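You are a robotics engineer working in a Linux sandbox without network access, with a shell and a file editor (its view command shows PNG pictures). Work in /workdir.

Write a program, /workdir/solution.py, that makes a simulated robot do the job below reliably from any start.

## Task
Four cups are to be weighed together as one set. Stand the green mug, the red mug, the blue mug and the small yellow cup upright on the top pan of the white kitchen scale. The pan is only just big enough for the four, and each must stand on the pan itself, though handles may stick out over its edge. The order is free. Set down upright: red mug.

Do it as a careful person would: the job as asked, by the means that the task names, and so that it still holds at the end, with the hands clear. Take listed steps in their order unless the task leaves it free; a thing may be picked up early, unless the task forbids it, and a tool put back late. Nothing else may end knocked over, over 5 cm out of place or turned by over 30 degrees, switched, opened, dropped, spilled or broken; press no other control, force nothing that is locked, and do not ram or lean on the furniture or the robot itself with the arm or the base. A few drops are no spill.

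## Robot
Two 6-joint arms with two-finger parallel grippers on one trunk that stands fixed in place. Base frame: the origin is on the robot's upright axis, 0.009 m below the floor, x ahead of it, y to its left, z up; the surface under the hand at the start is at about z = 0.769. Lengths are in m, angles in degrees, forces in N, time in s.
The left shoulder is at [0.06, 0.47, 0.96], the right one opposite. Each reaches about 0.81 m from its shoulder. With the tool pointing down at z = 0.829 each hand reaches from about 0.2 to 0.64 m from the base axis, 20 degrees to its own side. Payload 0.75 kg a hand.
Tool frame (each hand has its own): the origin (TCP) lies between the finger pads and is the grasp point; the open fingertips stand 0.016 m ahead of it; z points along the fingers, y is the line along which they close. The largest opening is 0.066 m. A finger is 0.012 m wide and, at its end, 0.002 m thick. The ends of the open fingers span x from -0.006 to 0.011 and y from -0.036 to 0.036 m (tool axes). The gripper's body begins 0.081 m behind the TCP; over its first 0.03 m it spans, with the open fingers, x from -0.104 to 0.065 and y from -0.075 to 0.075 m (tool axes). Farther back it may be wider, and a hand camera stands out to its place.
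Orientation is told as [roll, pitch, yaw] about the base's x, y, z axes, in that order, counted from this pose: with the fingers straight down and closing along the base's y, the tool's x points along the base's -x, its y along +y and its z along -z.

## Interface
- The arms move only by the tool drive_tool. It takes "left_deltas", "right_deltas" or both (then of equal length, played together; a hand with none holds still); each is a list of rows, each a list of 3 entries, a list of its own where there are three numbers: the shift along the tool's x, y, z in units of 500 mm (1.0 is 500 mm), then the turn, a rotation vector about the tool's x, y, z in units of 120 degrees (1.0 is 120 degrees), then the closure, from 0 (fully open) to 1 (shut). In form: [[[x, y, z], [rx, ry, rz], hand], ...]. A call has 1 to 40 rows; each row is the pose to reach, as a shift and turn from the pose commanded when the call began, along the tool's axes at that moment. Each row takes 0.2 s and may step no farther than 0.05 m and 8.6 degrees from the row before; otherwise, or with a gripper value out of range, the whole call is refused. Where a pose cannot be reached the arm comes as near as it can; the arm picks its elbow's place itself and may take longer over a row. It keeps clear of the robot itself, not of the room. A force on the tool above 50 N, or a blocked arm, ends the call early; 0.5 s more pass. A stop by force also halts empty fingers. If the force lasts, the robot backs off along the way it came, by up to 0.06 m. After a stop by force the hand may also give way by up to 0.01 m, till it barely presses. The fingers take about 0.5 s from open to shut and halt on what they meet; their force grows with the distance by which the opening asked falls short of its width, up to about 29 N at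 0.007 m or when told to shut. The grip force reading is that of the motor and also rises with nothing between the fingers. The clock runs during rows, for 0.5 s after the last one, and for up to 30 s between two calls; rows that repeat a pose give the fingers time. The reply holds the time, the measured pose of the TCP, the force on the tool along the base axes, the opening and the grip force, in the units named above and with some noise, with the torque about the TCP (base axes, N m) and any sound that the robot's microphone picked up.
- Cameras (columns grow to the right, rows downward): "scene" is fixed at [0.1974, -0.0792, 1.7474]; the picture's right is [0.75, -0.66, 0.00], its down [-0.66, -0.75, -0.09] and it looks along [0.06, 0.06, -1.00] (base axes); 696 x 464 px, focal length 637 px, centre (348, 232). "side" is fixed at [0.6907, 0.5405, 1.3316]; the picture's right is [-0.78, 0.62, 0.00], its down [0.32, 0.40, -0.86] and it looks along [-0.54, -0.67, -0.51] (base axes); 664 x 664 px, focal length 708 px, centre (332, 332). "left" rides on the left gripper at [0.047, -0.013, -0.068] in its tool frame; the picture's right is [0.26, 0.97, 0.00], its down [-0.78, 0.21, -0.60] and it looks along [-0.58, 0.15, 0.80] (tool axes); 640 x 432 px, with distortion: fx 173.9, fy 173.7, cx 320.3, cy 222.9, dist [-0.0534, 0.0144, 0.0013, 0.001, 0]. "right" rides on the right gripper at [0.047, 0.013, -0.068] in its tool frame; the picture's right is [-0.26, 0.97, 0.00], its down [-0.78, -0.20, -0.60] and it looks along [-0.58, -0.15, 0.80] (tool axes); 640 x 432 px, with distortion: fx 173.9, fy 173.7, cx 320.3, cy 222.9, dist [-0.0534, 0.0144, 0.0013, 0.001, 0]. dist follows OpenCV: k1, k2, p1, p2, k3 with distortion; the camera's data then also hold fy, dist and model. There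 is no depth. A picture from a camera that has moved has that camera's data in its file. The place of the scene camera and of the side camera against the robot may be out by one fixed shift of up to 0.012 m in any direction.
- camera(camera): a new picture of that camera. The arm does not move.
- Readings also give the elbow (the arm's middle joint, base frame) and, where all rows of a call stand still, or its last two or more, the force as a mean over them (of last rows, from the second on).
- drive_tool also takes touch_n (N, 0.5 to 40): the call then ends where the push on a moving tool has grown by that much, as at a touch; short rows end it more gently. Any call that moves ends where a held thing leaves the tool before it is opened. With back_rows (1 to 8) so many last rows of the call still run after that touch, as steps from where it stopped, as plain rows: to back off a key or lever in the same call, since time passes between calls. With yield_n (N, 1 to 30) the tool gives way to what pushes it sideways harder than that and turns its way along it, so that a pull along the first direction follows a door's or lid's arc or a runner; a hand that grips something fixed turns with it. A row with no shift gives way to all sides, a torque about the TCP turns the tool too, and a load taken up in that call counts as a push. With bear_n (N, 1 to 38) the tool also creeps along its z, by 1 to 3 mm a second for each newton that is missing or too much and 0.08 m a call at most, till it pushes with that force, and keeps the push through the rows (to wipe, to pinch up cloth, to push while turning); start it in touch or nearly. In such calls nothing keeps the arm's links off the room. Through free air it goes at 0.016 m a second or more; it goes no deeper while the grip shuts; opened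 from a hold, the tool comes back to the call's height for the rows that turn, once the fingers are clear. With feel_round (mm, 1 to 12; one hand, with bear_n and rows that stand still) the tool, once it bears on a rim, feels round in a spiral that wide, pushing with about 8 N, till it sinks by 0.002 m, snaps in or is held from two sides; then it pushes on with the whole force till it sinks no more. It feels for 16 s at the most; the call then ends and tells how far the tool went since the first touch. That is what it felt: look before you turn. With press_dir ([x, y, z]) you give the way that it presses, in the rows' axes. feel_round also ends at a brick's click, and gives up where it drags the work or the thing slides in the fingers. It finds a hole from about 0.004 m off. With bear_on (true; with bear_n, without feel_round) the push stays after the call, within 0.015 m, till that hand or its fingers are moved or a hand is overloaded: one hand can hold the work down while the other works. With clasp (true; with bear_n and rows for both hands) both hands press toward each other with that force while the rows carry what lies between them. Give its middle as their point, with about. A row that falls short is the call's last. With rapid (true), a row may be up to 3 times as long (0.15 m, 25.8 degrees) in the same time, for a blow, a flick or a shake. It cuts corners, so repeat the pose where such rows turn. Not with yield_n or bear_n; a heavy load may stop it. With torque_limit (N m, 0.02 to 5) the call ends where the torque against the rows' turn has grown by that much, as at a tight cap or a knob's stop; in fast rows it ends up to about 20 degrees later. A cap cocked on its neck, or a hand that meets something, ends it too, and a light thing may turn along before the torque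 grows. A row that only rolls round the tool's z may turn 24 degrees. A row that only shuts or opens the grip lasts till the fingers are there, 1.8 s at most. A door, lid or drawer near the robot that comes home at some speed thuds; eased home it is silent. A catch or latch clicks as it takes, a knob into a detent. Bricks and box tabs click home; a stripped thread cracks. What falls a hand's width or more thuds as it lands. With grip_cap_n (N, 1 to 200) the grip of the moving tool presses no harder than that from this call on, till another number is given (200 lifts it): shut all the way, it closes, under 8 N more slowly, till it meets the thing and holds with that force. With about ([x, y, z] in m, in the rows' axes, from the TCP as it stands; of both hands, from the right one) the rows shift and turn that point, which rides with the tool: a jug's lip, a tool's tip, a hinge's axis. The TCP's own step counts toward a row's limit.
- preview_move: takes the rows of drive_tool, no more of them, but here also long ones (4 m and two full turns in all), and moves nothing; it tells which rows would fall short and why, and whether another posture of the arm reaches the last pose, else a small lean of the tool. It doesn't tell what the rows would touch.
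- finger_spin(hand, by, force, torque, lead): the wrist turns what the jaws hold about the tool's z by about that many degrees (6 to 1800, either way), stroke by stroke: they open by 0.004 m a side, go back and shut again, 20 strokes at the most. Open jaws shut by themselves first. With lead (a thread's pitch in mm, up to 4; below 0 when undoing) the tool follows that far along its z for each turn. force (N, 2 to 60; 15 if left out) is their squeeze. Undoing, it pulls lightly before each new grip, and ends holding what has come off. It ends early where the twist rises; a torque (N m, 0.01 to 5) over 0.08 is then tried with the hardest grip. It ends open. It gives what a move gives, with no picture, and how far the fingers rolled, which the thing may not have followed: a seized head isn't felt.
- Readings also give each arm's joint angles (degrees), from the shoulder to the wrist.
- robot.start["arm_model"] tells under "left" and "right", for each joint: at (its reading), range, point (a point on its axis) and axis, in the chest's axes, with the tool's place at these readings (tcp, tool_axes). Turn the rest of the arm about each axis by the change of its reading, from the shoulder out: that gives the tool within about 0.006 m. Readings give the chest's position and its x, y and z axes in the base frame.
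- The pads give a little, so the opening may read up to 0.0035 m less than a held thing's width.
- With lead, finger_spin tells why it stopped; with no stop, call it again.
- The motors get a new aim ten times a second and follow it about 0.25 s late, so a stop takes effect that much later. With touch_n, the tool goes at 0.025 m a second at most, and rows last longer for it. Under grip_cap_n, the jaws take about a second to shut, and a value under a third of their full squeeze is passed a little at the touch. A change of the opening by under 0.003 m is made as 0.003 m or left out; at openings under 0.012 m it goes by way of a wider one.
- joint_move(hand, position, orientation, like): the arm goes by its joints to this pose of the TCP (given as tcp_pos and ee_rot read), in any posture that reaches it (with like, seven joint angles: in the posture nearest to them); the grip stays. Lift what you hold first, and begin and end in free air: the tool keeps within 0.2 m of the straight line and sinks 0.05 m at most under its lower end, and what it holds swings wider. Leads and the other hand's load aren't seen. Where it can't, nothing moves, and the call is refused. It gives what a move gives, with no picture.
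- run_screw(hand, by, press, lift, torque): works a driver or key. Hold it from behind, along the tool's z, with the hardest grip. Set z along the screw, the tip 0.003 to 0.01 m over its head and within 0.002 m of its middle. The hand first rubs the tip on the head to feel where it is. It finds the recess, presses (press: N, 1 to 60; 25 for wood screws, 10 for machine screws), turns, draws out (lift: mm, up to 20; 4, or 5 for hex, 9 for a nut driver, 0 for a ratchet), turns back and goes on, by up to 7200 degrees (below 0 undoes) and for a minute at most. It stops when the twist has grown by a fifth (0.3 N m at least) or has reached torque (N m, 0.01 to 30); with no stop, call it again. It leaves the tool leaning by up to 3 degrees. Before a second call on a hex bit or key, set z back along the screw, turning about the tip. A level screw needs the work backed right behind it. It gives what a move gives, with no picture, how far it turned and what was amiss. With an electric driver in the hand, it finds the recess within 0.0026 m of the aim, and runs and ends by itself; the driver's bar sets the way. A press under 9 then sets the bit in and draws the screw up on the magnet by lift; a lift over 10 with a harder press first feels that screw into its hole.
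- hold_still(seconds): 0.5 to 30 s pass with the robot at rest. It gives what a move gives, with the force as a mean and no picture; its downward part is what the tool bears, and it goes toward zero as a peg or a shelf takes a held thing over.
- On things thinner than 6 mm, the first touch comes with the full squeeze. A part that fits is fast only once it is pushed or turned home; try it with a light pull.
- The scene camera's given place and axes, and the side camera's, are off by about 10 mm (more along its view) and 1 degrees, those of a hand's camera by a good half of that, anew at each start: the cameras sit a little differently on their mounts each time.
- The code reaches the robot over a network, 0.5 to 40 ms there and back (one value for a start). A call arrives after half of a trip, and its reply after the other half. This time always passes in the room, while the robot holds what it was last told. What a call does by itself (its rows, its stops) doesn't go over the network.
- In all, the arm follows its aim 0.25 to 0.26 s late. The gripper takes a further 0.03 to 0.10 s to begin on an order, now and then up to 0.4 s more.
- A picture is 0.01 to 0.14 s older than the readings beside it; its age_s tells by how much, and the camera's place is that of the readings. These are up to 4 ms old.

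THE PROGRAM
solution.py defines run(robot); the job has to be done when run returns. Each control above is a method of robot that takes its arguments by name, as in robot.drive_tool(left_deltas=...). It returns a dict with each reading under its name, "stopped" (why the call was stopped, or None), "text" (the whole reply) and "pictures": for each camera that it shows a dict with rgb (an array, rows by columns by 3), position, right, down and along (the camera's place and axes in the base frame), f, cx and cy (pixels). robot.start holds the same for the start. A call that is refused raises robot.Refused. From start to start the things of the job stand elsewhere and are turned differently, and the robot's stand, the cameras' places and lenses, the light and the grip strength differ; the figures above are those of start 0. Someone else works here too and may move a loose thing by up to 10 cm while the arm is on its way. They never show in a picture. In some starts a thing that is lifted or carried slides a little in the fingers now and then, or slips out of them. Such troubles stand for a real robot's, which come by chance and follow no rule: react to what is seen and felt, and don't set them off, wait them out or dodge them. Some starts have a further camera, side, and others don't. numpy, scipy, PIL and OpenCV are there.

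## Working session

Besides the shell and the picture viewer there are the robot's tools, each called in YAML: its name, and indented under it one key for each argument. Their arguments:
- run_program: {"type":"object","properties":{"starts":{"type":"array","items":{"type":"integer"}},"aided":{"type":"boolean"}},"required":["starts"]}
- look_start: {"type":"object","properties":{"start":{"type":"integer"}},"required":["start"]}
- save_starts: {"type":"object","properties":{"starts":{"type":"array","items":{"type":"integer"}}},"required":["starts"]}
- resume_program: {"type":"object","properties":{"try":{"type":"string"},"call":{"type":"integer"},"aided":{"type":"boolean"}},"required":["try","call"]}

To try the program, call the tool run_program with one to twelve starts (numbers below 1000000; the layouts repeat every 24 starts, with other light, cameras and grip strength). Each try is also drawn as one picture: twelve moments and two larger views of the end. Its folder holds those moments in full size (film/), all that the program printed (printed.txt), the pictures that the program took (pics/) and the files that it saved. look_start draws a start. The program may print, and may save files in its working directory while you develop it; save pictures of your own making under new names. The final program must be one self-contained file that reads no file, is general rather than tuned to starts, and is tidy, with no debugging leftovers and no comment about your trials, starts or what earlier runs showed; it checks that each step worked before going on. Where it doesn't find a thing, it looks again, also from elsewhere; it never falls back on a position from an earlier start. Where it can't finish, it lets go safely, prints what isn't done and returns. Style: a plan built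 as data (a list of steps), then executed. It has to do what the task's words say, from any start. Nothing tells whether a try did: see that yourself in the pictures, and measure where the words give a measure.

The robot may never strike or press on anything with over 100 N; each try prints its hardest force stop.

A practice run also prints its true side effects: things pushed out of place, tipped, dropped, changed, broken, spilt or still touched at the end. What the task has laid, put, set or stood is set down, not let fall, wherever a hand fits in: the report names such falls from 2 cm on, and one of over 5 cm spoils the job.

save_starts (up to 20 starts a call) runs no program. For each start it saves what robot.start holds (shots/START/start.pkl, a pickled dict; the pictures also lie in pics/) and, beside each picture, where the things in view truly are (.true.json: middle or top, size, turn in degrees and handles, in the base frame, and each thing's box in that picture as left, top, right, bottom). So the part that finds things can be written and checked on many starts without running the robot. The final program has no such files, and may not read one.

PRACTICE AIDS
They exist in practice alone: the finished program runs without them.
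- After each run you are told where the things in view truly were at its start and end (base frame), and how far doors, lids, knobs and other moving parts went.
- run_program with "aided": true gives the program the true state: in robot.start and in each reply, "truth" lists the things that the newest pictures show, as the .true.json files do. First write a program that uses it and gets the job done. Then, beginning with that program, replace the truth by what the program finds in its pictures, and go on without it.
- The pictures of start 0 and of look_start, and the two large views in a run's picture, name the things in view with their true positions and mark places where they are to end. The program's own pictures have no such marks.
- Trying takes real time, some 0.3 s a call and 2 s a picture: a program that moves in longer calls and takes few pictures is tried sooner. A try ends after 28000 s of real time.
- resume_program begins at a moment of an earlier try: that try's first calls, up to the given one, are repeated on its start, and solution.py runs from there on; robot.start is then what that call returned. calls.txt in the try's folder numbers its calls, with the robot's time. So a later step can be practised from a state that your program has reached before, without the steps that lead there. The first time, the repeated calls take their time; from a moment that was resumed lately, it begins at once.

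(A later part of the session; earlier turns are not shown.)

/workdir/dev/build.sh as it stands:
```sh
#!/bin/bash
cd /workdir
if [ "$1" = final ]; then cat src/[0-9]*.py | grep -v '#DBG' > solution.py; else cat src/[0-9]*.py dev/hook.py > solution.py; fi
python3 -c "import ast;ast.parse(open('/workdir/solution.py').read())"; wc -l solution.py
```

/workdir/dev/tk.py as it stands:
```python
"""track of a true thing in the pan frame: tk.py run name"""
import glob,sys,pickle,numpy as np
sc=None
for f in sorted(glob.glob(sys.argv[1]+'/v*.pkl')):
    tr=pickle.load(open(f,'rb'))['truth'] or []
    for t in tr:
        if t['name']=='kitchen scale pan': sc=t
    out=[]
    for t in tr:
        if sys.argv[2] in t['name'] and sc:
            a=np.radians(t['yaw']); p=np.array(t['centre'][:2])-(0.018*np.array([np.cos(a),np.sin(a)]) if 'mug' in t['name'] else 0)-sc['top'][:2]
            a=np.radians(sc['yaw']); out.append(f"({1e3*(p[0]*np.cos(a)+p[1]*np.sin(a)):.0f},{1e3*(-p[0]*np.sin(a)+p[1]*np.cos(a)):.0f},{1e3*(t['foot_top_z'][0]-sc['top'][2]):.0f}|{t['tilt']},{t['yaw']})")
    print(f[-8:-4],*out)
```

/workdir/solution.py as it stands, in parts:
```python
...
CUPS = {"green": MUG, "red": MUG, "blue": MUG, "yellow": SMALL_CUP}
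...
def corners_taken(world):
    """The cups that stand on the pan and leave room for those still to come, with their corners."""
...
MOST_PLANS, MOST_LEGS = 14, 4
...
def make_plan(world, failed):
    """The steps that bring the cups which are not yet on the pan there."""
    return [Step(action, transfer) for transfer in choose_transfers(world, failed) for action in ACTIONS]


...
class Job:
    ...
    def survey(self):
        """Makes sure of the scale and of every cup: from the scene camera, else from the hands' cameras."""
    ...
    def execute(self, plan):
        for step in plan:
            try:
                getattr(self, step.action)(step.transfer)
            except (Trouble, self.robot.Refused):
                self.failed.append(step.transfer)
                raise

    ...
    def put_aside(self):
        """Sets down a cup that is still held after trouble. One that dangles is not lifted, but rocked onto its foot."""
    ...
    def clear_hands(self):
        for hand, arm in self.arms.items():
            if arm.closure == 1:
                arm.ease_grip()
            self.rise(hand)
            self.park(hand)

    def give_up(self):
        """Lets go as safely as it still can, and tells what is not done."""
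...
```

run_program:
  starts: [90,91,92,93,94,95,96,97]
  aided: true

```text
start 90: the program ran to its end; ended at 176 s after 81 calls; force stops 0; side effects: none; picture: runs/026_start90/film.png
truly, at the start (base frame, m): weighing cup middle [0.303, 0.055, 0.782], turned -91.0 degrees; kitchen scale pan top [0.457, -0.001, 0.778], turned -1.0 degrees; rinsing mug middle [0.299, -0.103, 0.804], turned -91.0 degrees; mug middle [0.295, -0.253, 0.804], turned -91.0 degrees; mug middle [0.308, 0.167, 0.804], turned -91.0 degrees; kitchen scale middle [0.456, -0.019, 0.769], turned -1.0 degrees; kitchen scale tare button middle [0.509, -0.106, 0.779], slid to -0.0 (shut 0.0, open 0.002); white bowl middle [0.664, 0.111, 0.79], turned -91.0 degrees; cutting mat middle [0.591, -0.012, 0.758], turned -91.0 degrees; plastic lump middle [0.617, 0.006, 0.765]; green bowl middle [0.628, -0.143, 0.79], turned -91.0 degrees; ceramic tile middle [0.596, -0.412, 0.76], turned -86.0 degrees; ball-ended modelling tool middle [0.679, -0.265, 0.764], turned 17.0 degrees; checked tea towel middle [0.655, 0.41, 0.768], its own corners [[0.543, 0.496, 0.76], [0.54, 0.487, 0.766], [0.535, 0.48, 0.772], [0.554, 0.499, 0.775]], 26% lying open; plastic roller middle [0.773, 0.148, 0.773], turned -100.0 degrees; thermometer button middle [0.518, -0.555, 0.773], slid to -0.0 (shut 0.0, open 0.002)
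truly, at the end (base frame, m): weighing cup middle [0.303, 0.055, 0.782], turned -91.0 degrees; kitchen scale pan top [0.458, -0.001, 0.778], turned -1.0 degrees; rinsing mug middle [0.406, -0.056, 0.825], turned -129.0 degrees; mug middle [0.29, -0.248, 0.804], turned -90.0 degrees; mug middle [0.329, 0.17, 0.804], turned -78.0 degrees; thermometer button middle [0.518, -0.555, 0.773], slid to -0.0 (shut 0.0, open 0.002); probe thermometer middle [0.515, -0.64, 0.765], turned -91.0 degrees; heat gun switch middle [0.59, -0.672, 0.819], slid to 0.0 (shut 0.0, open 0.01); heat gun middle [0.589, -0.684, 0.786], turned 89.0 degrees
truly, parts that move: kitchen scale tare button slides from 0 (shut) to 2 (open) mm: -0 at the start, -0 to -0 on the way, -0 at the end; thermometer button slides from 0 (shut) to 2 (open) mm: -0 at the start, -0 to -0 on the way, -0 at the end; heat gun switch slides from 0 (shut) to 10 (open) mm: 0 at the start, 0 to 0 on the way, 0 at the end
green bite 7.3 pose is now the measured one v 7 tilt 0 true 2 -> v 8 true 0
red bite 7.4  cup has slid in the fingers v 15 tilt 3 true 3 -> v 21 true 0
blue bite 9.3  v 29 tilt 0 true 1 -> v 35 true 0

start 91: the program ran to its end; ended at 170 s after 69 calls; force stops 0; side effects: none; picture: runs/026_start91/film.png
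truly, at the start (base frame, m): weighing cup middle [0.505, -0.507, 0.787], turned 133.0 degrees; kitchen scale pan top [0.547, -0.692, 0.783], turned -47.0 degrees; rinsing mug middle [0.364, -0.65, 0.809], turned -137.0 degrees; mug middle [0.254, -0.751, 0.809], turned -137.0 degrees; mug middle [0.603, -0.429, 0.809], turned 43.0 degrees
truly, at the end (base frame, m): weighing cup middle [0.505, -0.507, 0.787], turned 133.0 degrees; kitchen scale pan top [0.547, -0.692, 0.783], turned -47.0 degrees; rinsing mug middle [0.419, -0.629, 0.809], turned -159.0 degrees; mug middle [0.353, -0.776, 0.812], turned -115.0 degrees; mug middle [0.65, -0.383, 0.809], turned 43.0 degrees
truly, parts that move: kitchen scale tare button slides from 0 (shut) to 2 (open) mm: -0 at the start, -0 to -0 on the way, -0 at the end
END the green cup has been moved
red bite 5.1  cup has slid in the fingers v 12 tilt 7 true 8 -> v 18 true 0
blue bite 8.9  cup has slid in the fingers v 24 tilt 29 true 29 -> v 30 true 0

start 92: the program ran to its end; ended at 192 s after 87 calls; force stops 0; side effects: none; picture: runs/026_start92/film.png
truly, at the start (base frame, m): weighing cup middle [0.251, 0.034, 0.778], turned -177.0 degrees; kitchen scale pan top [0.443, 0.04, 0.774], turned 5.0 degrees; rinsing mug middle [0.297, -0.078, 0.8], turned -85.0 degrees; mug middle [0.309, -0.228, 0.8], turned -85.0 degrees; mug middle [0.269, 0.222, 0.8], turned 5.0 degrees; kitchen scale middle [0.444, 0.022, 0.765], turned 5.0 degrees; white bowl middle [0.637, 0.173, 0.786], turned -85.0 degrees; cutting mat middle [0.578, 0.042, 0.754], turned -85.0 degrees; plastic lump middle [0.602, 0.063, 0.761]; kitchen scale tare button middle [0.506, -0.06, 0.775], slid to -0.0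 (shut 0.0, open 0.002); checked tea towel middle [0.597, 0.469, 0.764], its own corners [[0.476, 0.543, 0.756], [0.475, 0.533, 0.762], [0.47, 0.526, 0.768], [0.487, 0.547, 0.771]], 26% lying open; plastic roller middle [0.741, 0.221, 0.769], turned -94.0 degrees; green bowl middle [0.628, -0.084, 0.786], turned -85.0 degrees
truly, at the end (base frame, m): weighing cup middle [0.251, 0.034, 0.778], turned -177.0 degrees; kitchen scale pan top [0.443, 0.04, 0.774], turned 5.0 degrees; rinsing mug middle [0.313, -0.054, 0.8], turned -123.0 degrees; mug middle [0.392, -0.158, 0.803], turned -64.0 degrees; mug middle [0.324, 0.186, 0.8], turned 10.0 degrees; thermometer button middle [0.562, -0.505, 0.769], slid to -0.0 (shut 0.0, open 0.002); probe thermometer middle [0.569, -0.59, 0.761], turned -85.0 degrees; spoon middle [0.541, 0.687, 0.762], turned -4.0 degrees
truly, parts that move: kitchen scale tare button slides from 0 (shut) to 2 (open) mm: -0 at the start, -0 to -0 on the way, -0 at the end; thermometer button slides from 0 (shut) to 2 (open) mm: -0 at the start, -0 to -0 on the way, -0 at the end; heat gun switch slides from 0 (shut) to 10 (open) mm: 0 at the start, 0 to 0 on the way, 0 at the end
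green bite 5.2  cup has slid in the fingers v 8 tilt 17 true 17 -> v 14 true 0
red bite 8.9  cup has slid in the fingers v 22 tilt 4 true 4 -> v 28 true 0
blue bite 9.0  cup has slid in the fingers v 34 tilt 10 true 11 -> v 41 true 0

start 93: the program ran to its end; ended at 178 s after 89 calls; force stops 0; side effects: none; picture: runs/026_start93/film.png
truly, at the start (base frame, m): weighing cup middle [0.456, 0.581, 0.789], turned -38.0 degrees; kitchen scale pan top [0.593, 0.671, 0.785], turned 52.0 degrees; rinsing mug middle [0.542, 0.476, 0.811], turned 141.0 degrees; mug middle [0.697, 0.391, 0.811], turned -38.0 degrees; mug middle [0.324, 0.685, 0.811], turned 142.0 degrees
truly, at the end (base frame, m): weighing cup middle [0.456, 0.581, 0.789], turned -38.0 degrees; kitchen scale pan top [0.593, 0.671, 0.785], turned 52.0 degrees; rinsing mug middle [0.558, 0.514, 0.811], turned -177.0 degrees; mug middle [0.683, 0.467, 0.813], turned -29.0 degrees; mug middle [0.39, 0.678, 0.811], turned 125.0 degrees
truly, parts that move: kitchen scale tare button slides from 0 (shut) to 2 (open) mm: -0 at the start, -0 to -0 on the way, -0 at the end; thermometer button slides from 0 (shut) to 2 (open) mm: -0 at the start, -0 to -0 on the way, -0 at the end
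green bite 5.5  cup has slid in the fingers v 10 tilt 23 true 23 -> v 16 true 0
red bite 8.9  cup has slid in the fingers v 23 tilt 3 true 3 -> v 29 true 4
blue bite 8.1  cup has slid in the fingers v 36 tilt 2 true 3 -> v 42 true 0

start 94: the program ran to its end; ended at 175 s after 95 calls; force stops 0; side effects: none; picture: runs/026_start94/film.png
truly, at the start (base frame, m): weighing cup middle [0.511, -0.516, 0.789], turned -141.0 degrees; kitchen scale pan top [0.567, -0.67, 0.785], turned -51.0 degrees; rinsing mug middle [0.37, -0.603, 0.811], turned -141.0 degrees; mug middle [0.27, -0.708, 0.811], turned -141.0 degrees; mug middle [0.634, -0.416, 0.811], turned 127.0 degrees
truly, at the end (base frame, m): weighing cup middle [0.511, -0.516, 0.789], turned -141.0 degrees; kitchen scale pan top [0.567, -0.67, 0.785], turned -51.0 degrees; rinsing mug middle [0.375, -0.592, 0.811], turned -138.0 degrees; mug middle [0.387, -0.742, 0.814], turned -112.0 degrees; mug middle [0.599, -0.489, 0.812], turned 114.0 degrees
truly, parts that move: kitchen scale tare button slides from 0 (shut) to 2 (open) mm: -0 at the start, -0 to -0 on the way, -0 at the end
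green bite 6.7  cup has slid in the fingers v 12 tilt 2 true 2 -> v 18 true 4
red bite 7.6  cup has slid in the fingers v 25 tilt 3 true 3 -> v 31 true 0
blue bite 5.5  cup has slid in the fingers v 39 tilt 3 true 3 -> v 45 true 0

start 95: the program ran to its end; ended at 149 s after 73 calls; force stops 0; side effects: none; picture: runs/026_start95/film.png
truly, at the start (base frame, m): weighing cup middle [0.271, 0.084, 0.779], turned -85.0 degrees; kitchen scale pan top [0.43, 0.045, 0.775], turned 5.0 degrees; rinsing mug middle [0.284, -0.073, 0.801], turned -85.0 degrees; mug middle [0.314, -0.221, 0.801], turned -84.0 degrees; mug middle [0.258, 0.251, 0.801], turned 95.0 degrees; kitchen scale middle [0.432, 0.027, 0.766], turned 5.0 degrees; white bowl middle [0.624, 0.178, 0.787], turned -85.0 degrees; plastic lump middle [0.589, 0.069, 0.762]; cutting mat middle [0.565, 0.048, 0.755], turned -85.0 degrees; kitchen scale tare button middle [0.494, -0.054, 0.776], slid to -0.0 (shut 0.0, open 0.002); checked tea towel middle [0.583, 0.474, 0.765], its own corners [[0.462, 0.549, 0.757], [0.461, 0.539, 0.763], [0.456, 0.532, 0.768], [0.473, 0.552, 0.771]], 26% lying open; plastic roller middle [0.728, 0.227, 0.77], turned -94.0 degrees
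truly, at the end (base frame, m): weighing cup middle [0.271, 0.084, 0.779], turned -85.0 degrees; kitchen scale pan top [0.43, 0.045, 0.775], turned 5.0 degrees; rinsing mug middle [0.261, -0.022, 0.801], turned -86.0 degrees; mug middle [0.314, -0.218, 0.801], turned -80.0 degrees; mug middle [0.265, 0.253, 0.801], turned 84.0 degrees; thermometer button middle [0.55, -0.499, 0.77], slid to -0.0 (shut 0.0, open 0.002); probe thermometer middle [0.557, -0.584, 0.762], turned -85.0 degrees; spoon middle [0.527, 0.692, 0.762], turned -4.0 degrees
truly, parts that move: kitchen scale tare button slides from 0 (shut) to 2 (open) mm: -0 at the start, -0 to -0 on the way, -0 at the end; thermometer button slides from 0 (shut) to 2 (open) mm: -0 at the start, -0 to -0 on the way, -0 at the end; heat gun switch slides from 0 (shut) to 10 (open) mm: 0 at the start, 0 to 0 on the way, 0 at the end
green bite 7.7  cup has slid in the fingers v 10 tilt 1 true 1 -> v 16 true 0
red bite 6.2  cup has slid in the fingers v 24 tilt 1 true 1 -> v 30 true 0
END the blue cup has been moved

start 96: the program ran to its end; ended at 212 s after 98 calls; force stops 0; side effects: none; picture: runs/026_start96/film.png
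truly, at the start (base frame, m): weighing cup middle [0.325, -0.025, 0.794], turned 3.0 degrees; kitchen scale pan top [0.487, -0.036, 0.79], turned 5.0 degrees; rinsing mug middle [0.342, -0.155, 0.817], turned -85.0 degrees; mug middle [0.355, -0.304, 0.817], turned -85.0 degrees; mug middle [0.314, 0.17, 0.817], turned 95.0 degrees; kitchen scale middle [0.489, -0.054, 0.781], turned 5.0 degrees; kitchen scale tare button middle [0.551, -0.134, 0.791], slid to -0.0 (shut 0.0, open 0.002); cutting mat middle [0.622, -0.032, 0.771], turned -85.0 degrees; plastic lump middle [0.646, -0.011, 0.777]; white bowl middle [0.681, 0.099, 0.803], turned -85.0 degrees; green bowl middle [0.674, -0.158, 0.803], turned -85.0 degrees
truly, at the end (base frame, m): weighing cup middle [0.317, -0.011, 0.794], turned 11.0 degrees; kitchen scale pan top [0.488, -0.035, 0.79], turned 5.0 degrees; rinsing mug middle [0.349, -0.088, 0.817], turned -162.0 degrees; mug middle [0.443, -0.233, 0.82], turned -56.0 degrees; mug middle [0.359, 0.108, 0.818], turned 100.0 degrees
truly, parts that move: kitchen scale tare button slides from 0 (shut) to 2 (open) mm: -0 at the start, -0 to -0 on the way, -0 at the end
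green bite 8.8  cup has slid in the fingers v 11 tilt 0 true 2 -> v 18 true 3
red bite 7.0  cup has slid in the fingers v 25 tilt 1 true 2 -> v 31 true 0
blue bite 8.0  cup has slid in the fingers v 37 tilt 25 true 25 -> v 47 true 0

start 97: the program ran to its end; ended at 182 s after 86 calls; force stops 0; side effects: none; picture: runs/026_start97/film.png
truly, at the start (base frame, m): weighing cup middle [0.534, -0.442, 0.784], turned 41.0 degrees; kitchen scale pan top [0.573, -0.628, 0.78], turned -49.0 degrees; rinsing mug middle [0.391, -0.581, 0.807], turned -139.0 degrees; mug middle [0.278, -0.68, 0.807], turned -139.0 degrees; mug middle [0.637, -0.367, 0.807], turned 41.0 degrees
truly, at the end (base frame, m): weighing cup middle [0.534, -0.442, 0.784], turned 41.0 degrees; kitchen scale pan top [0.573, -0.628, 0.78], turned -49.0 degrees; rinsing mug middle [0.453, -0.553, 0.807], turned -122.0 degrees; mug middle [0.384, -0.692, 0.81], turned -113.0 degrees; mug middle [0.663, -0.486, 0.81], turned 24.0 degrees
truly, parts that move: kitchen scale tare button slides from 0 (shut) to 2 (open) mm: -0 at the start, -0 to -0 on the way, -0 at the end
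green bite 7.4  cup has slid in the fingers v 10 tilt 1 true 1 -> v 16 true 0
red bite 6.3  cup has slid in the fingers v 23 tilt 7 true 8 -> v 29 true 0
blue bite 8.4  cup has slid in the fingers v 35 tilt 4 true 4 -> v 41 true 0
```

```bash
cd /workdir && sed -n '/v36 /,$p' runs/026_start96/trace.txt | grep -v ' mv ' | cut -c1-200; python3 dev/tk.py runs/026_start96 cup | tail -14 | tr '\n' ' '; cat >> dev/dangle.py <<'E'
    job.failed=[]
    for _ in range(MOST_PLANS):
        try:
            job.put_aside(); job.clear_hands(); job.survey(); job.execute(make_plan(job.world, job.failed))
            if len(corners_taken(job.world)) == len(CUPS):
                print("All four"); return
        except (Trouble, robot.Refused) as trouble: print("anew:", str(trouble)[-60:])
    job.give_up()
E
dev/build.sh && cat dev/dangle.py >> solution.py
```

```text
  v36 s [b148:0.1 g150:0.9 m290:1.0 r150:0.8 s221:0.9 y110:0.8] miss= held=[0. 0. 0. 0. 0. 0.] tilt=0.3 sc=[-157.   -88.4   25. ] true=[-155.2  -84.9   -9. ] 3
  v37 r [b104:1.0 g30:0.2 m175:1.0 r109:1.0 s90:1.0 y11:1.0] miss=g dT=[ 0.9 -1.   1.1] held=[ 9.4  0.3 25.5  1.  25.2  6.5] tilt=25.3 sc=[-108.6  -46.2   13.7] true=[-87.8 -49.4  -9. ] 25
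TROUBLE the blue cup has slid in the fingers
put_aside
  v38 r [b104:1.0 g30:0.1 m158:1.0 r109:1.0 s90:0.9 y11:1.0] miss=g dT=[ 0. -0. -0.] held=[ 9.4  0.3 25.6  1.  25.2  6.5] tilt=25.3 sc=[-108.5  -46.1   13.6] true=[-87.8 -49.4  -9. ] 25
  v39 r [b74:0.2 g79:0.5 m58:0.7 r84:1.0 s94:1.0 y35:1.0] miss= dT=[0.6 1.  0.6] held=[ 9.3  0.3 25.8  1.  25.2  6.3] tilt=1.6 sc=[-128.   -33.    -8.2] true=[-118.9  -37.4  -22. ] 16
  v40 r [b77:0.7 g79:0.5 m59:0.7 r70:1.0 s95:1.0 y48:1.0] miss= dT=[0.2 0.  0.1] held=[ 7.3 -0.6 27.2  3.4  9.5  2.6] tilt=16.4 sc=[-105.1  -41.4   -3.4] true=[-118.9  -37.4  -23. ] 16
  v41 r [b77:0.8 g79:0.5 m76:0.8 r70:1.0 s95:1.0 y46:1.0] miss= dT=[ 0.1 -0.2  0.4] held=[ 7.8 -0.8 26.8  3.9 10.2  2.1] tilt=15.8 sc=[-106.3  -41.    -3.6] true=[-118.8  -36.4  -22. ] 16
  v42 r [b75:0.8 g78:0.5 m63:0.7 r69:1.0 s95:1.0 y45:1.0] miss= dT=[-0.1  0.1 -0.1] held=[ 8.2 -1.  26.7  4.7 10.5  1.6] tilt=15.5 sc=[-106.9  -40.7   -3.6] true=[-118.6  -36.6  -22. ] 16
  v43 r [b74:0.8 g78:0.5 m69:0.7 r68:1.0 s97:1.0 y44:1.0] miss= dT=[ 0.   0.  -0.1] held=[ 8.2 -1.  26.8  4.9 10.6  1.4] tilt=15.5 sc=[-106.7  -39.8   -3.7] true=[-118.5  -35.6  -23. ] 16
  v44 r [b74:0.8 g78:0.5 m71:0.7 r67:1.0 s98:1.0 y43:1.0] miss= dT=[ 0.1 -0.1  0.2] held=[ 8.4 -1.1 26.7  5.2 10.5  1.4] tilt=15.6 sc=[-106.7  -39.1   -3.8] true=[-118.2  -35.8  -23. ] 16
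release blue 3 right 0.1
  v45 r [b99:0.9 g76:0.5 m67:0.8 r56:1.0 s87:1.0 y37:0.1] miss=y dT=[ 3.6 -1.6 -0.9]
  v46 r [b113:0.8 g62:0.8 m138:0.8 r141:1.0 s180:1.0 y17:0.0] miss=y dT=[ 0.9 -0.8 -0.3]
clear_hands
  v47 s [b162:0.7 g150:0.9 m280:1.0 r159:0.9 s219:1.0 y110:0.9] miss=
v034 (-160,25,-21|0,3.0) v035 (-160,25,-21|0,3.0) v036 (-160,25,-21|0,3.0) v037 (-160,25,-21|0,3.0) v038 (-160,25,-21|0,3.0) v039 (-160,25,-21|0,3.0) v040 (-161,25,-21|0,3.0) v041 (-161,25,-21|0,3.0) v042 (-161,25,-21|0,3.0) v043 (-161,25,-21|0,3.0) v044 (-162,24,-21|0,3.0) v045 (-168,39,-21|0,11.0) v046 (-168,39,-21|0,11.0) v047 (-168,39,-21|0,11.0) 1890 solution.py
```

run_program:
  starts: [93,94,96,97,98,99]
  aided: true

```text
start 93: the program ran to its end; ended at 374 s after 194 calls; force stops 0; side effects: none; picture: runs/027_start93/film.png
truly, at the start (base frame, m): weighing cup middle [0.456, 0.581, 0.789], turned -38.0 degrees; kitchen scale pan top [0.593, 0.671, 0.785], turned 52.0 degrees; rinsing mug middle [0.542, 0.476, 0.811], turned 141.0 degrees; mug middle [0.697, 0.391, 0.811], turned -38.0 degrees; mug middle [0.324, 0.685, 0.811], turned 142.0 degrees
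truly, at the end (base frame, m): weighing cup middle [0.534, 0.665, 0.81], turned -44.0 degrees; kitchen scale pan top [0.593, 0.671, 0.785], turned 52.0 degrees; rinsing mug middle [0.593, 0.597, 0.832], turned -117.0 degrees; mug middle [0.67, 0.679, 0.832], turned 10.0 degrees; mug middle [0.584, 0.749, 0.832], turned 96.0 degrees
truly, parts that move: kitchen scale tare button slides from 0 (shut) to 2 (open) mm: -0 at the start, -0 to -0 on the way, -0 at the end
green bite 5.5 pose is now the measured one v 8 tilt 0 true 12 -> v 9 true 0
red bite 8.9  cup has slid in the fingers v 15 tilt 4 true 4 -> v 21 true 4
blue bite 8.1  cup has slid in the fingers v 29 tilt 3 true 3 -> v 35 true 0
All four

start 94: the program ran to its end; ended at 354 s after 186 calls; force stops 0; side effects: none; picture: runs/027_start94/film.png
truly, at the start (base frame, m): weighing cup middle [0.511, -0.516, 0.789], turned -141.0 degrees; kitchen scale pan top [0.567, -0.67, 0.785], turned -51.0 degrees; rinsing mug middle [0.37, -0.603, 0.811], turned -141.0 degrees; mug middle [0.27, -0.708, 0.811], turned -141.0 degrees; mug middle [0.634, -0.416, 0.811], turned 127.0 degrees
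truly, at the end (base frame, m): weighing cup middle [0.624, -0.68, 0.81], turned -164.0 degrees; kitchen scale pan top [0.567, -0.67, 0.785], turned -51.0 degrees; rinsing mug middle [0.494, -0.673, 0.832], turned -153.0 degrees; mug middle [0.56, -0.745, 0.832], turned -94.0 degrees; mug middle [0.574, -0.594, 0.832], turned 95.0 degrees
truly, parts that move: kitchen scale tare button slides from 0 (shut) to 2 (open) mm: -0 at the start, -0 to -0 on the way, -0 at the end
green bite 6.7  cup has slid in the fingers v 8 tilt 3 true 2 -> v 14 true 4
red bite 7.6  cup has slid in the fingers v 20 tilt 2 true 3 -> v 26 true 0
blue bite 5.5  cup has slid in the fingers v 31 tilt 14 true 14 -> ng left the tool; the commanded pose is now the measured one; v 34 true 0
All four

start 96: the program ran to its end; ended at 861 s after 278 calls; force stops 0; side effects: none; picture: runs/027_start96/film.png
truly, at the start (base frame, m): weighing cup middle [0.325, -0.025, 0.794], turned 3.0 degrees; kitchen scale pan top [0.487, -0.036, 0.79], turned 5.0 degrees; rinsing mug middle [0.342, -0.155, 0.817], turned -85.0 degrees; mug middle [0.355, -0.304, 0.817], turned -85.0 degrees; mug middle [0.314, 0.17, 0.817], turned 95.0 degrees; kitchen scale middle [0.489, -0.054, 0.781], turned 5.0 degrees; kitchen scale tare button middle [0.551, -0.134, 0.791], slid to -0.0 (shut 0.0, open 0.002); cutting mat middle [0.622, -0.032, 0.771], turned -85.0 degrees; plastic lump middle [0.646, -0.011, 0.777]; white bowl middle [0.681, 0.099, 0.803], turned -85.0 degrees; green bowl middle [0.674, -0.158, 0.803], turned -85.0 degrees
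truly, at the end (base frame, m): weighing cup middle [0.323, -0.021, 0.794], turned 6.0 degrees; kitchen scale pan top [0.488, -0.036, 0.79], turned 5.0 degrees; rinsing mug middle [0.351, -0.093, 0.819], turned -144.0 degrees; mug middle [0.546, -0.086, 0.838], turned -55.0 degrees; mug middle [0.534, 0.025, 0.838], turned 68.0 degrees
truly, parts that move: kitchen scale tare button slides from 0 (shut) to 2 (open) mm: -0 at the start, -0 to -0 on the way, -0 at the end; thermometer button slides from 0 (shut) to 2 (open) mm: -0 at the start, -0 to -0 on the way, -0 at the end
green bite 8.8  cup has slid in the fingers v 9 tilt 1 true 2 -> v 15 true 3
END the right hand does not see the red cup
blue bite 8.4  cup has slid in the fingers v 25 tilt 26 true 26 -> v 31 true 21
anew: the right hand does not see the blue cup
anew: the right hand does not see the blue cup
anew: the right hand does not see the blue cup
anew: the right hand does not see the blue cup
anew: the right hand does not see the blue cup
anew: the right hand does not see the blue cup
anew: the red cup has slid in the fingers
anew: the red cup has slid in the fingers
anew: the right hand does not see the blue cup
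anew: the right hand does not see the blue cup
anew: the right hand does not see the blue cup
anew: the right hand does not see the blue cup
anew: the blue cup has been moved
anew: the right hand does not see the blue cup
Not done. Not seen standing on the pan: blue, yellow

start 97: the program ran to its end; ended at 443 s after 224 calls; force stops 1, the hardest at 50 N; side effects: none; picture: runs/027_start97/film.png
truly, at the start (base frame, m): weighing cup middle [0.534, -0.442, 0.784], turned 41.0 degrees; kitchen scale pan top [0.573, -0.628, 0.78], turned -49.0 degrees; rinsing mug middle [0.391, -0.581, 0.807], turned -139.0 degrees; mug middle [0.278, -0.68, 0.807], turned -139.0 degrees; mug middle [0.637, -0.367, 0.807], turned 41.0 degrees
truly, at the end (base frame, m): weighing cup middle [0.579, -0.571, 0.805], turned 21.0 degrees; kitchen scale pan top [0.574, -0.629, 0.78], turned -49.0 degrees; rinsing mug middle [0.498, -0.626, 0.828], turned -178.0 degrees; mug middle [0.569, -0.706, 0.828], turned -93.0 degrees; mug middle [0.651, -0.634, 0.828], turned -6.0 degrees
truly, parts that move: kitchen scale tare button slides from 0 (shut) to 2 (open) mm: -0 at the start, -0 to -0 on the way, -0 at the end
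green bite 7.4  cup has slid in the fingers v 10 tilt 1 true 1 -> v 16 true 0
red bite 6.3  cup has slid in the fingers v 23 tilt 5 true 6 -> v 29 true 0
blue bite 8.4  cup has slid in the fingers v 35 tilt 28 true 29 -> v 41 true 0
anew: the right hand does not see the blue cup
anew:  after the stop); the commanded pose is now the measured one
anew: the blue cup is no longer in the hand
All four

start 98: the program ran to its end; ended at 493 s after 227 calls; force stops 0; side effects: none; picture: runs/027_start98/film.png
truly, at the start (base frame, m): weighing cup middle [0.279, 0.026, 0.777], turned -83.0 degrees; kitchen scale pan top [0.439, -0.007, 0.773], turned 7.0 degrees; rinsing mug middle [0.268, -0.11, 0.799], turned -82.0 degrees; mug middle [0.316, -0.279, 0.799], turned -83.0 degrees; mug middle [0.253, 0.171, 0.799], turned -173.0 degrees; kitchen scale middle [0.441, -0.024, 0.764], turned 7.0 degrees; kitchen scale tare button middle [0.506, -0.103, 0.774], slid to -0.0 (shut 0.0, open 0.002); cutting mat middle [0.574, 0.002, 0.753], turned -83.0 degrees; white bowl middle [0.628, 0.134, 0.785], turned -83.0 degrees; plastic lump middle [0.597, 0.024, 0.76]; green bowl middle [0.629, -0.122, 0.785], turned -83.0 degrees; checked tea towel middle [0.575, 0.429, 0.763], its own corners [[0.452, 0.498, 0.755], [0.451, 0.488, 0.761], [0.446, 0.481, 0.766], [0.462, 0.502, 0.77]], 26% lying open
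truly, at the end (base frame, m): weighing cup middle [0.475, 0.04, 0.798], turned -58.0 degrees; kitchen scale pan top [0.439, -0.007, 0.773], turned 7.0 degrees; rinsing mug middle [0.391, -0.065, 0.82], turned -129.0 degrees; mug middle [0.501, -0.054, 0.82], turned -37.0 degrees; mug middle [0.383, 0.046, 0.82], turned 125.0 degrees; slotted spoon middle [0.592, 0.583, 0.763], turned 12.0 degrees; thermometer button middle [0.58, -0.545, 0.768], slid to -0.0 (shut 0.0, open 0.002)
truly, parts that move: kitchen scale tare button slides from 0 (shut) to 2 (open) mm: -0 at the start, -0 to -0 on the way, -0 at the end; thermometer button slides from 0 (shut) to 2 (open) mm: -0 at the start, -0 to -0 on the way, -0 at the end
green bite 7.1  cup has slid in the fingers v 11 tilt 5 true 5 -> v 17 true 6
red bite 5.2  cup has slid in the fingers v 24 tilt 16 true 16 -> v 30 true 0
blue bite 9.4  cup has slid in the fingers v 36 tilt 4 true 4 -> v 42 true 0
anew: the left hand does not see the green cup
anew: the left hand does not see the green cup
All four

start 99: the program ran to its end; ended at 344 s after 190 calls; force stops 0; side effects: none; picture: runs/027_start99/film.png
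truly, at the start (base frame, m): weighing cup middle [0.266, 0.03, 0.779], turned -84.0 degrees; kitchen scale pan top [0.426, -0.004, 0.775], turned 6.0 degrees; rinsing mug middle [0.292, -0.134, 0.801], turned -83.0 degrees; mug middle [0.3, -0.276, 0.801], turned -84.0 degrees; mug middle [0.247, 0.197, 0.801], turned 96.0 degrees; kitchen scale middle [0.428, -0.022, 0.766], turned 6.0 degrees; kitchen scale tare button middle [0.492, -0.101, 0.776], slid to -0.0 (shut 0.0, open 0.002); cutting mat middle [0.561, 0.003, 0.755], turned -84.0 degrees; plastic lump middle [0.584, 0.025, 0.762]; white bowl middle [0.615, 0.135, 0.787], turned -84.0 degrees; green bowl middle [0.615, -0.121, 0.787], turned -84.0 degrees
truly, at the end (base frame, m): weighing cup middle [0.379, 0.031, 0.8], turned -47.0 degrees; kitchen scale pan top [0.426, -0.004, 0.775], turned 6.0 degrees; rinsing mug middle [0.377, -0.064, 0.822], turned -130.0 degrees; mug middle [0.486, -0.052, 0.822], turned -39.0 degrees; mug middle [0.474, 0.057, 0.822], turned 51.0 degrees; thermometer button middle [0.562, -0.544, 0.77], slid to -0.0 (shut 0.0, open 0.002); slotted spoon middle [0.583, 0.585, 0.765], turned 11.0 degrees; probe thermometer middle [0.572, -0.629, 0.762], turned -84.0 degrees
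truly, parts that move: kitchen scale tare button slides from 0 (shut) to 2 (open) mm: -0 at the start, -0 to -0 on the way, -0 at the end; thermometer button slides from 0 (shut) to 2 (open) mm: -0 at the start, -0 to -0 on the way, -0 at the end
green bite 9.2  cup has slid in the fingers v 7 tilt 1 true 1 -> v 13 true 0
red bite 8.3  cup has slid in the fingers v 22 tilt 2 true 2 -> v 28 true 0
blue bite 7.7  cup has slid in the fingers v 33 tilt 6 true 6 -> v 39 true 0
All four
```

```bash
cd /workdir && grep -n -B7 -A1 'TROUBLE' runs/027_start97/trace.txt | tail -32 | grep -v ' mv ' | cut -c1-250; grep -n -B4 'TROUBLE.*not see' runs/027_start96/trace.txt runs/027_start98/trace.txt| grep ' v[0-9]* [lr]' | cut -c1-150 | head -12
```

```text
80-carry blue 3 right 1.1
81-  v34 s [b152:0.5 g166:0.8 m206:0.8 r144:0.5 s235:1.0 y110:0.8] miss= held=[0. 0. 0. 0. 0. 0.] tilt=0.4 sc=[-155.2  -88.8   25.9] true=[-154.2  -84.2   -5. ] 1
83-  v35 r [b94:0.8 m93:0.5 s47:0.9 y100:1.0] miss= dT=[-0.6  0.1  1.7] held=[ 8.7  2.3 27.8 -5.  27.  12.5] tilt=27.6 sc=[-113.4  -56.4   12.9] true=[-95.9 -41.7 -14. ] 29
84:TROUBLE the blue cup has slid in the fingers
85-put_aside
--
196-  v82 s [b152:0.9 g132:0.9 m220:0.9 r144:0.9 s150:1.0 y110:0.9] miss=
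197-approach blue 3 right 1.2
199-  v83 r [b110:0.7 m180:0.9 r40:1.0 s81:1.0 y32:1.0] miss= dT=[-1.6 -0.2 -1.2]
201-  v84 r [b95:0.1 g36:0.9 m162:0.7 r12:1.0 s94:1.0 y50:1.0] miss=b dT=[-0.6  0.1 -0.3]
202:TROUBLE the right hand does not see the blue cup
203-put_aside
--
218-lift blue 3 right 1.2
220-  v90 r [b72:0.9 m51:1.0] miss= dT=[-0.1  0.1  0. ] held=[ 0.1  0.9  0.4 -0.7 -3.2 -6. ] tilt=3.4 sc=[-150.  -113.7   24.7] true=[-148.9 -117.3   19. ] 4
221-carry blue 3 right 1.2
222-  v91 s [b137:0.4 g131:0.9 m221:0.9 r144:0.9 s155:1.0 y110:1.0] miss= held=[ 0.1  0.9  0.4 -0.7 -3.2 -6. ] tilt=3.4 sc=[-150.  -113.7   24.6] true=[-148.9 -117.3   19. ] 4
223-  REPLY stopped in row 7 (right hand): the force on the tool passed its limit at 50 N (the readings are from after the stop); the commanded pose is now the measured one [('stops so far', '1, the hardest at 50 N'), ('stopped in row 7 (right hand)'
225:TROUBLE the right arm stopped: stopped in row 7 (right hand): the force on the tool passed its limit at 50 N (the readings are from after the stop); the commanded pose is now the measured one
226-put_aside
227-  v92 r [b91:0.9 m164:1.0 s11:1.0] miss= dT=[-0.1 -0.  -0.2] held=[  3.   10.8  45.9  -1.3  -3.3 -11. ] tilt=0.2 sc=[-134.1  -87.2  -22.1] true=[-134.5  -87.7  -21. ] 0
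228-  REPLY None [('stops so far', '1, the hardest at 50 N')]
230-  v93 r [b99:0.8 m174:1.0 s19:1.0] miss= dT=[-0.6 -0.2  0.2] held=[  8.7  11.   44.9  -3.1  -2.8 -18.5] tilt=0.3 sc=[-133.9  -87.3  -22.2] true=[-134.5  -87.7  -21. ] 0
231:TROUBLE the blue cup is no longer in the hand
232-put_aside
runs/027_start96/trace.txt-44-  v18 r [b89:0.7 m148:0.7 r103:0.9 R80:0.9 s188:1.0] miss= dT=[5.6 4.3 3.8]
runs/027_start96/trace.txt-46-  v19 r [b46:0.8 m90:0.6 r131:0.1 s116:1.0] miss=r dT=[-0.4  0.3 -0.1]
runs/027_start96/trace.txt-88-  v34 r [b105:0.2 g73:0.8 m207:0.8 r143:1.0 R80:1.0 s172:1.0 y49:1.0] miss=b dT=[0.9 1.6 0.3]
runs/027_start96/trace.txt-90-  v35 r [b106:0.2 g62:0.6 m162:0.8 r121:1.0 s136:0.8 y45:1.0] miss=b dT=[0.2 0.6 0.5]
runs/027_start96/trace.txt-100-  v37 r [b105:0.2 g70:0.8 m213:0.9 r170:0.9 s150:1.0 y47:1.0] miss=b dT=[-0.3 -0.4 -0.3]
runs/027_start96/trace.txt-102-  v38 r [b107:0.2 g60:0.6 m156:0.8 r124:1.0 s137:0.8 y43:1.0] miss=b dT=[0.3 0.2 0.8]
runs/027_start96/trace.txt-112-  v40 r [b108:0.3 g90:0.6 m110:0.8 r26:1.0 s125:1.0 y73:1.0] miss=b dT=[-1.3 -0.6 -1.4]
runs/027_start96/trace.txt-114-  v41 r [b112:0.3 g65:0.6 m96:0.8 s76:0.9 y73:0.9] miss=b dT=[ 0.2 -0.2  0.4]
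runs/027_start96/trace.txt-124-  v43 r [b107:0.3 g90:0.7 m110:0.8 r25:1.0 s126:1.0 y73:1.0] miss=b dT=[-0.6  0.1 -0.5]
runs/027_start96/trace.txt-126-  v44 r [b112:0.3 g67:0.7 m101:0.8 s76:1.0 y73:1.0] miss=b dT=[0.3 0.  0.6]
runs/027_start96/trace.txt-136-  v46 r [b109:0.3 m82:0.6 r102:1.0 s76:0.9 y25:1.0] miss=b dT=[ 1.  -0.6  2.2]
runs/027_start96/trace.txt-138-  v47 r [b97:0.2 m29:0.6 r104:0.9 s56:0.9 y28:1.0] miss=b dT=[0.1 0.6 0.1]
```

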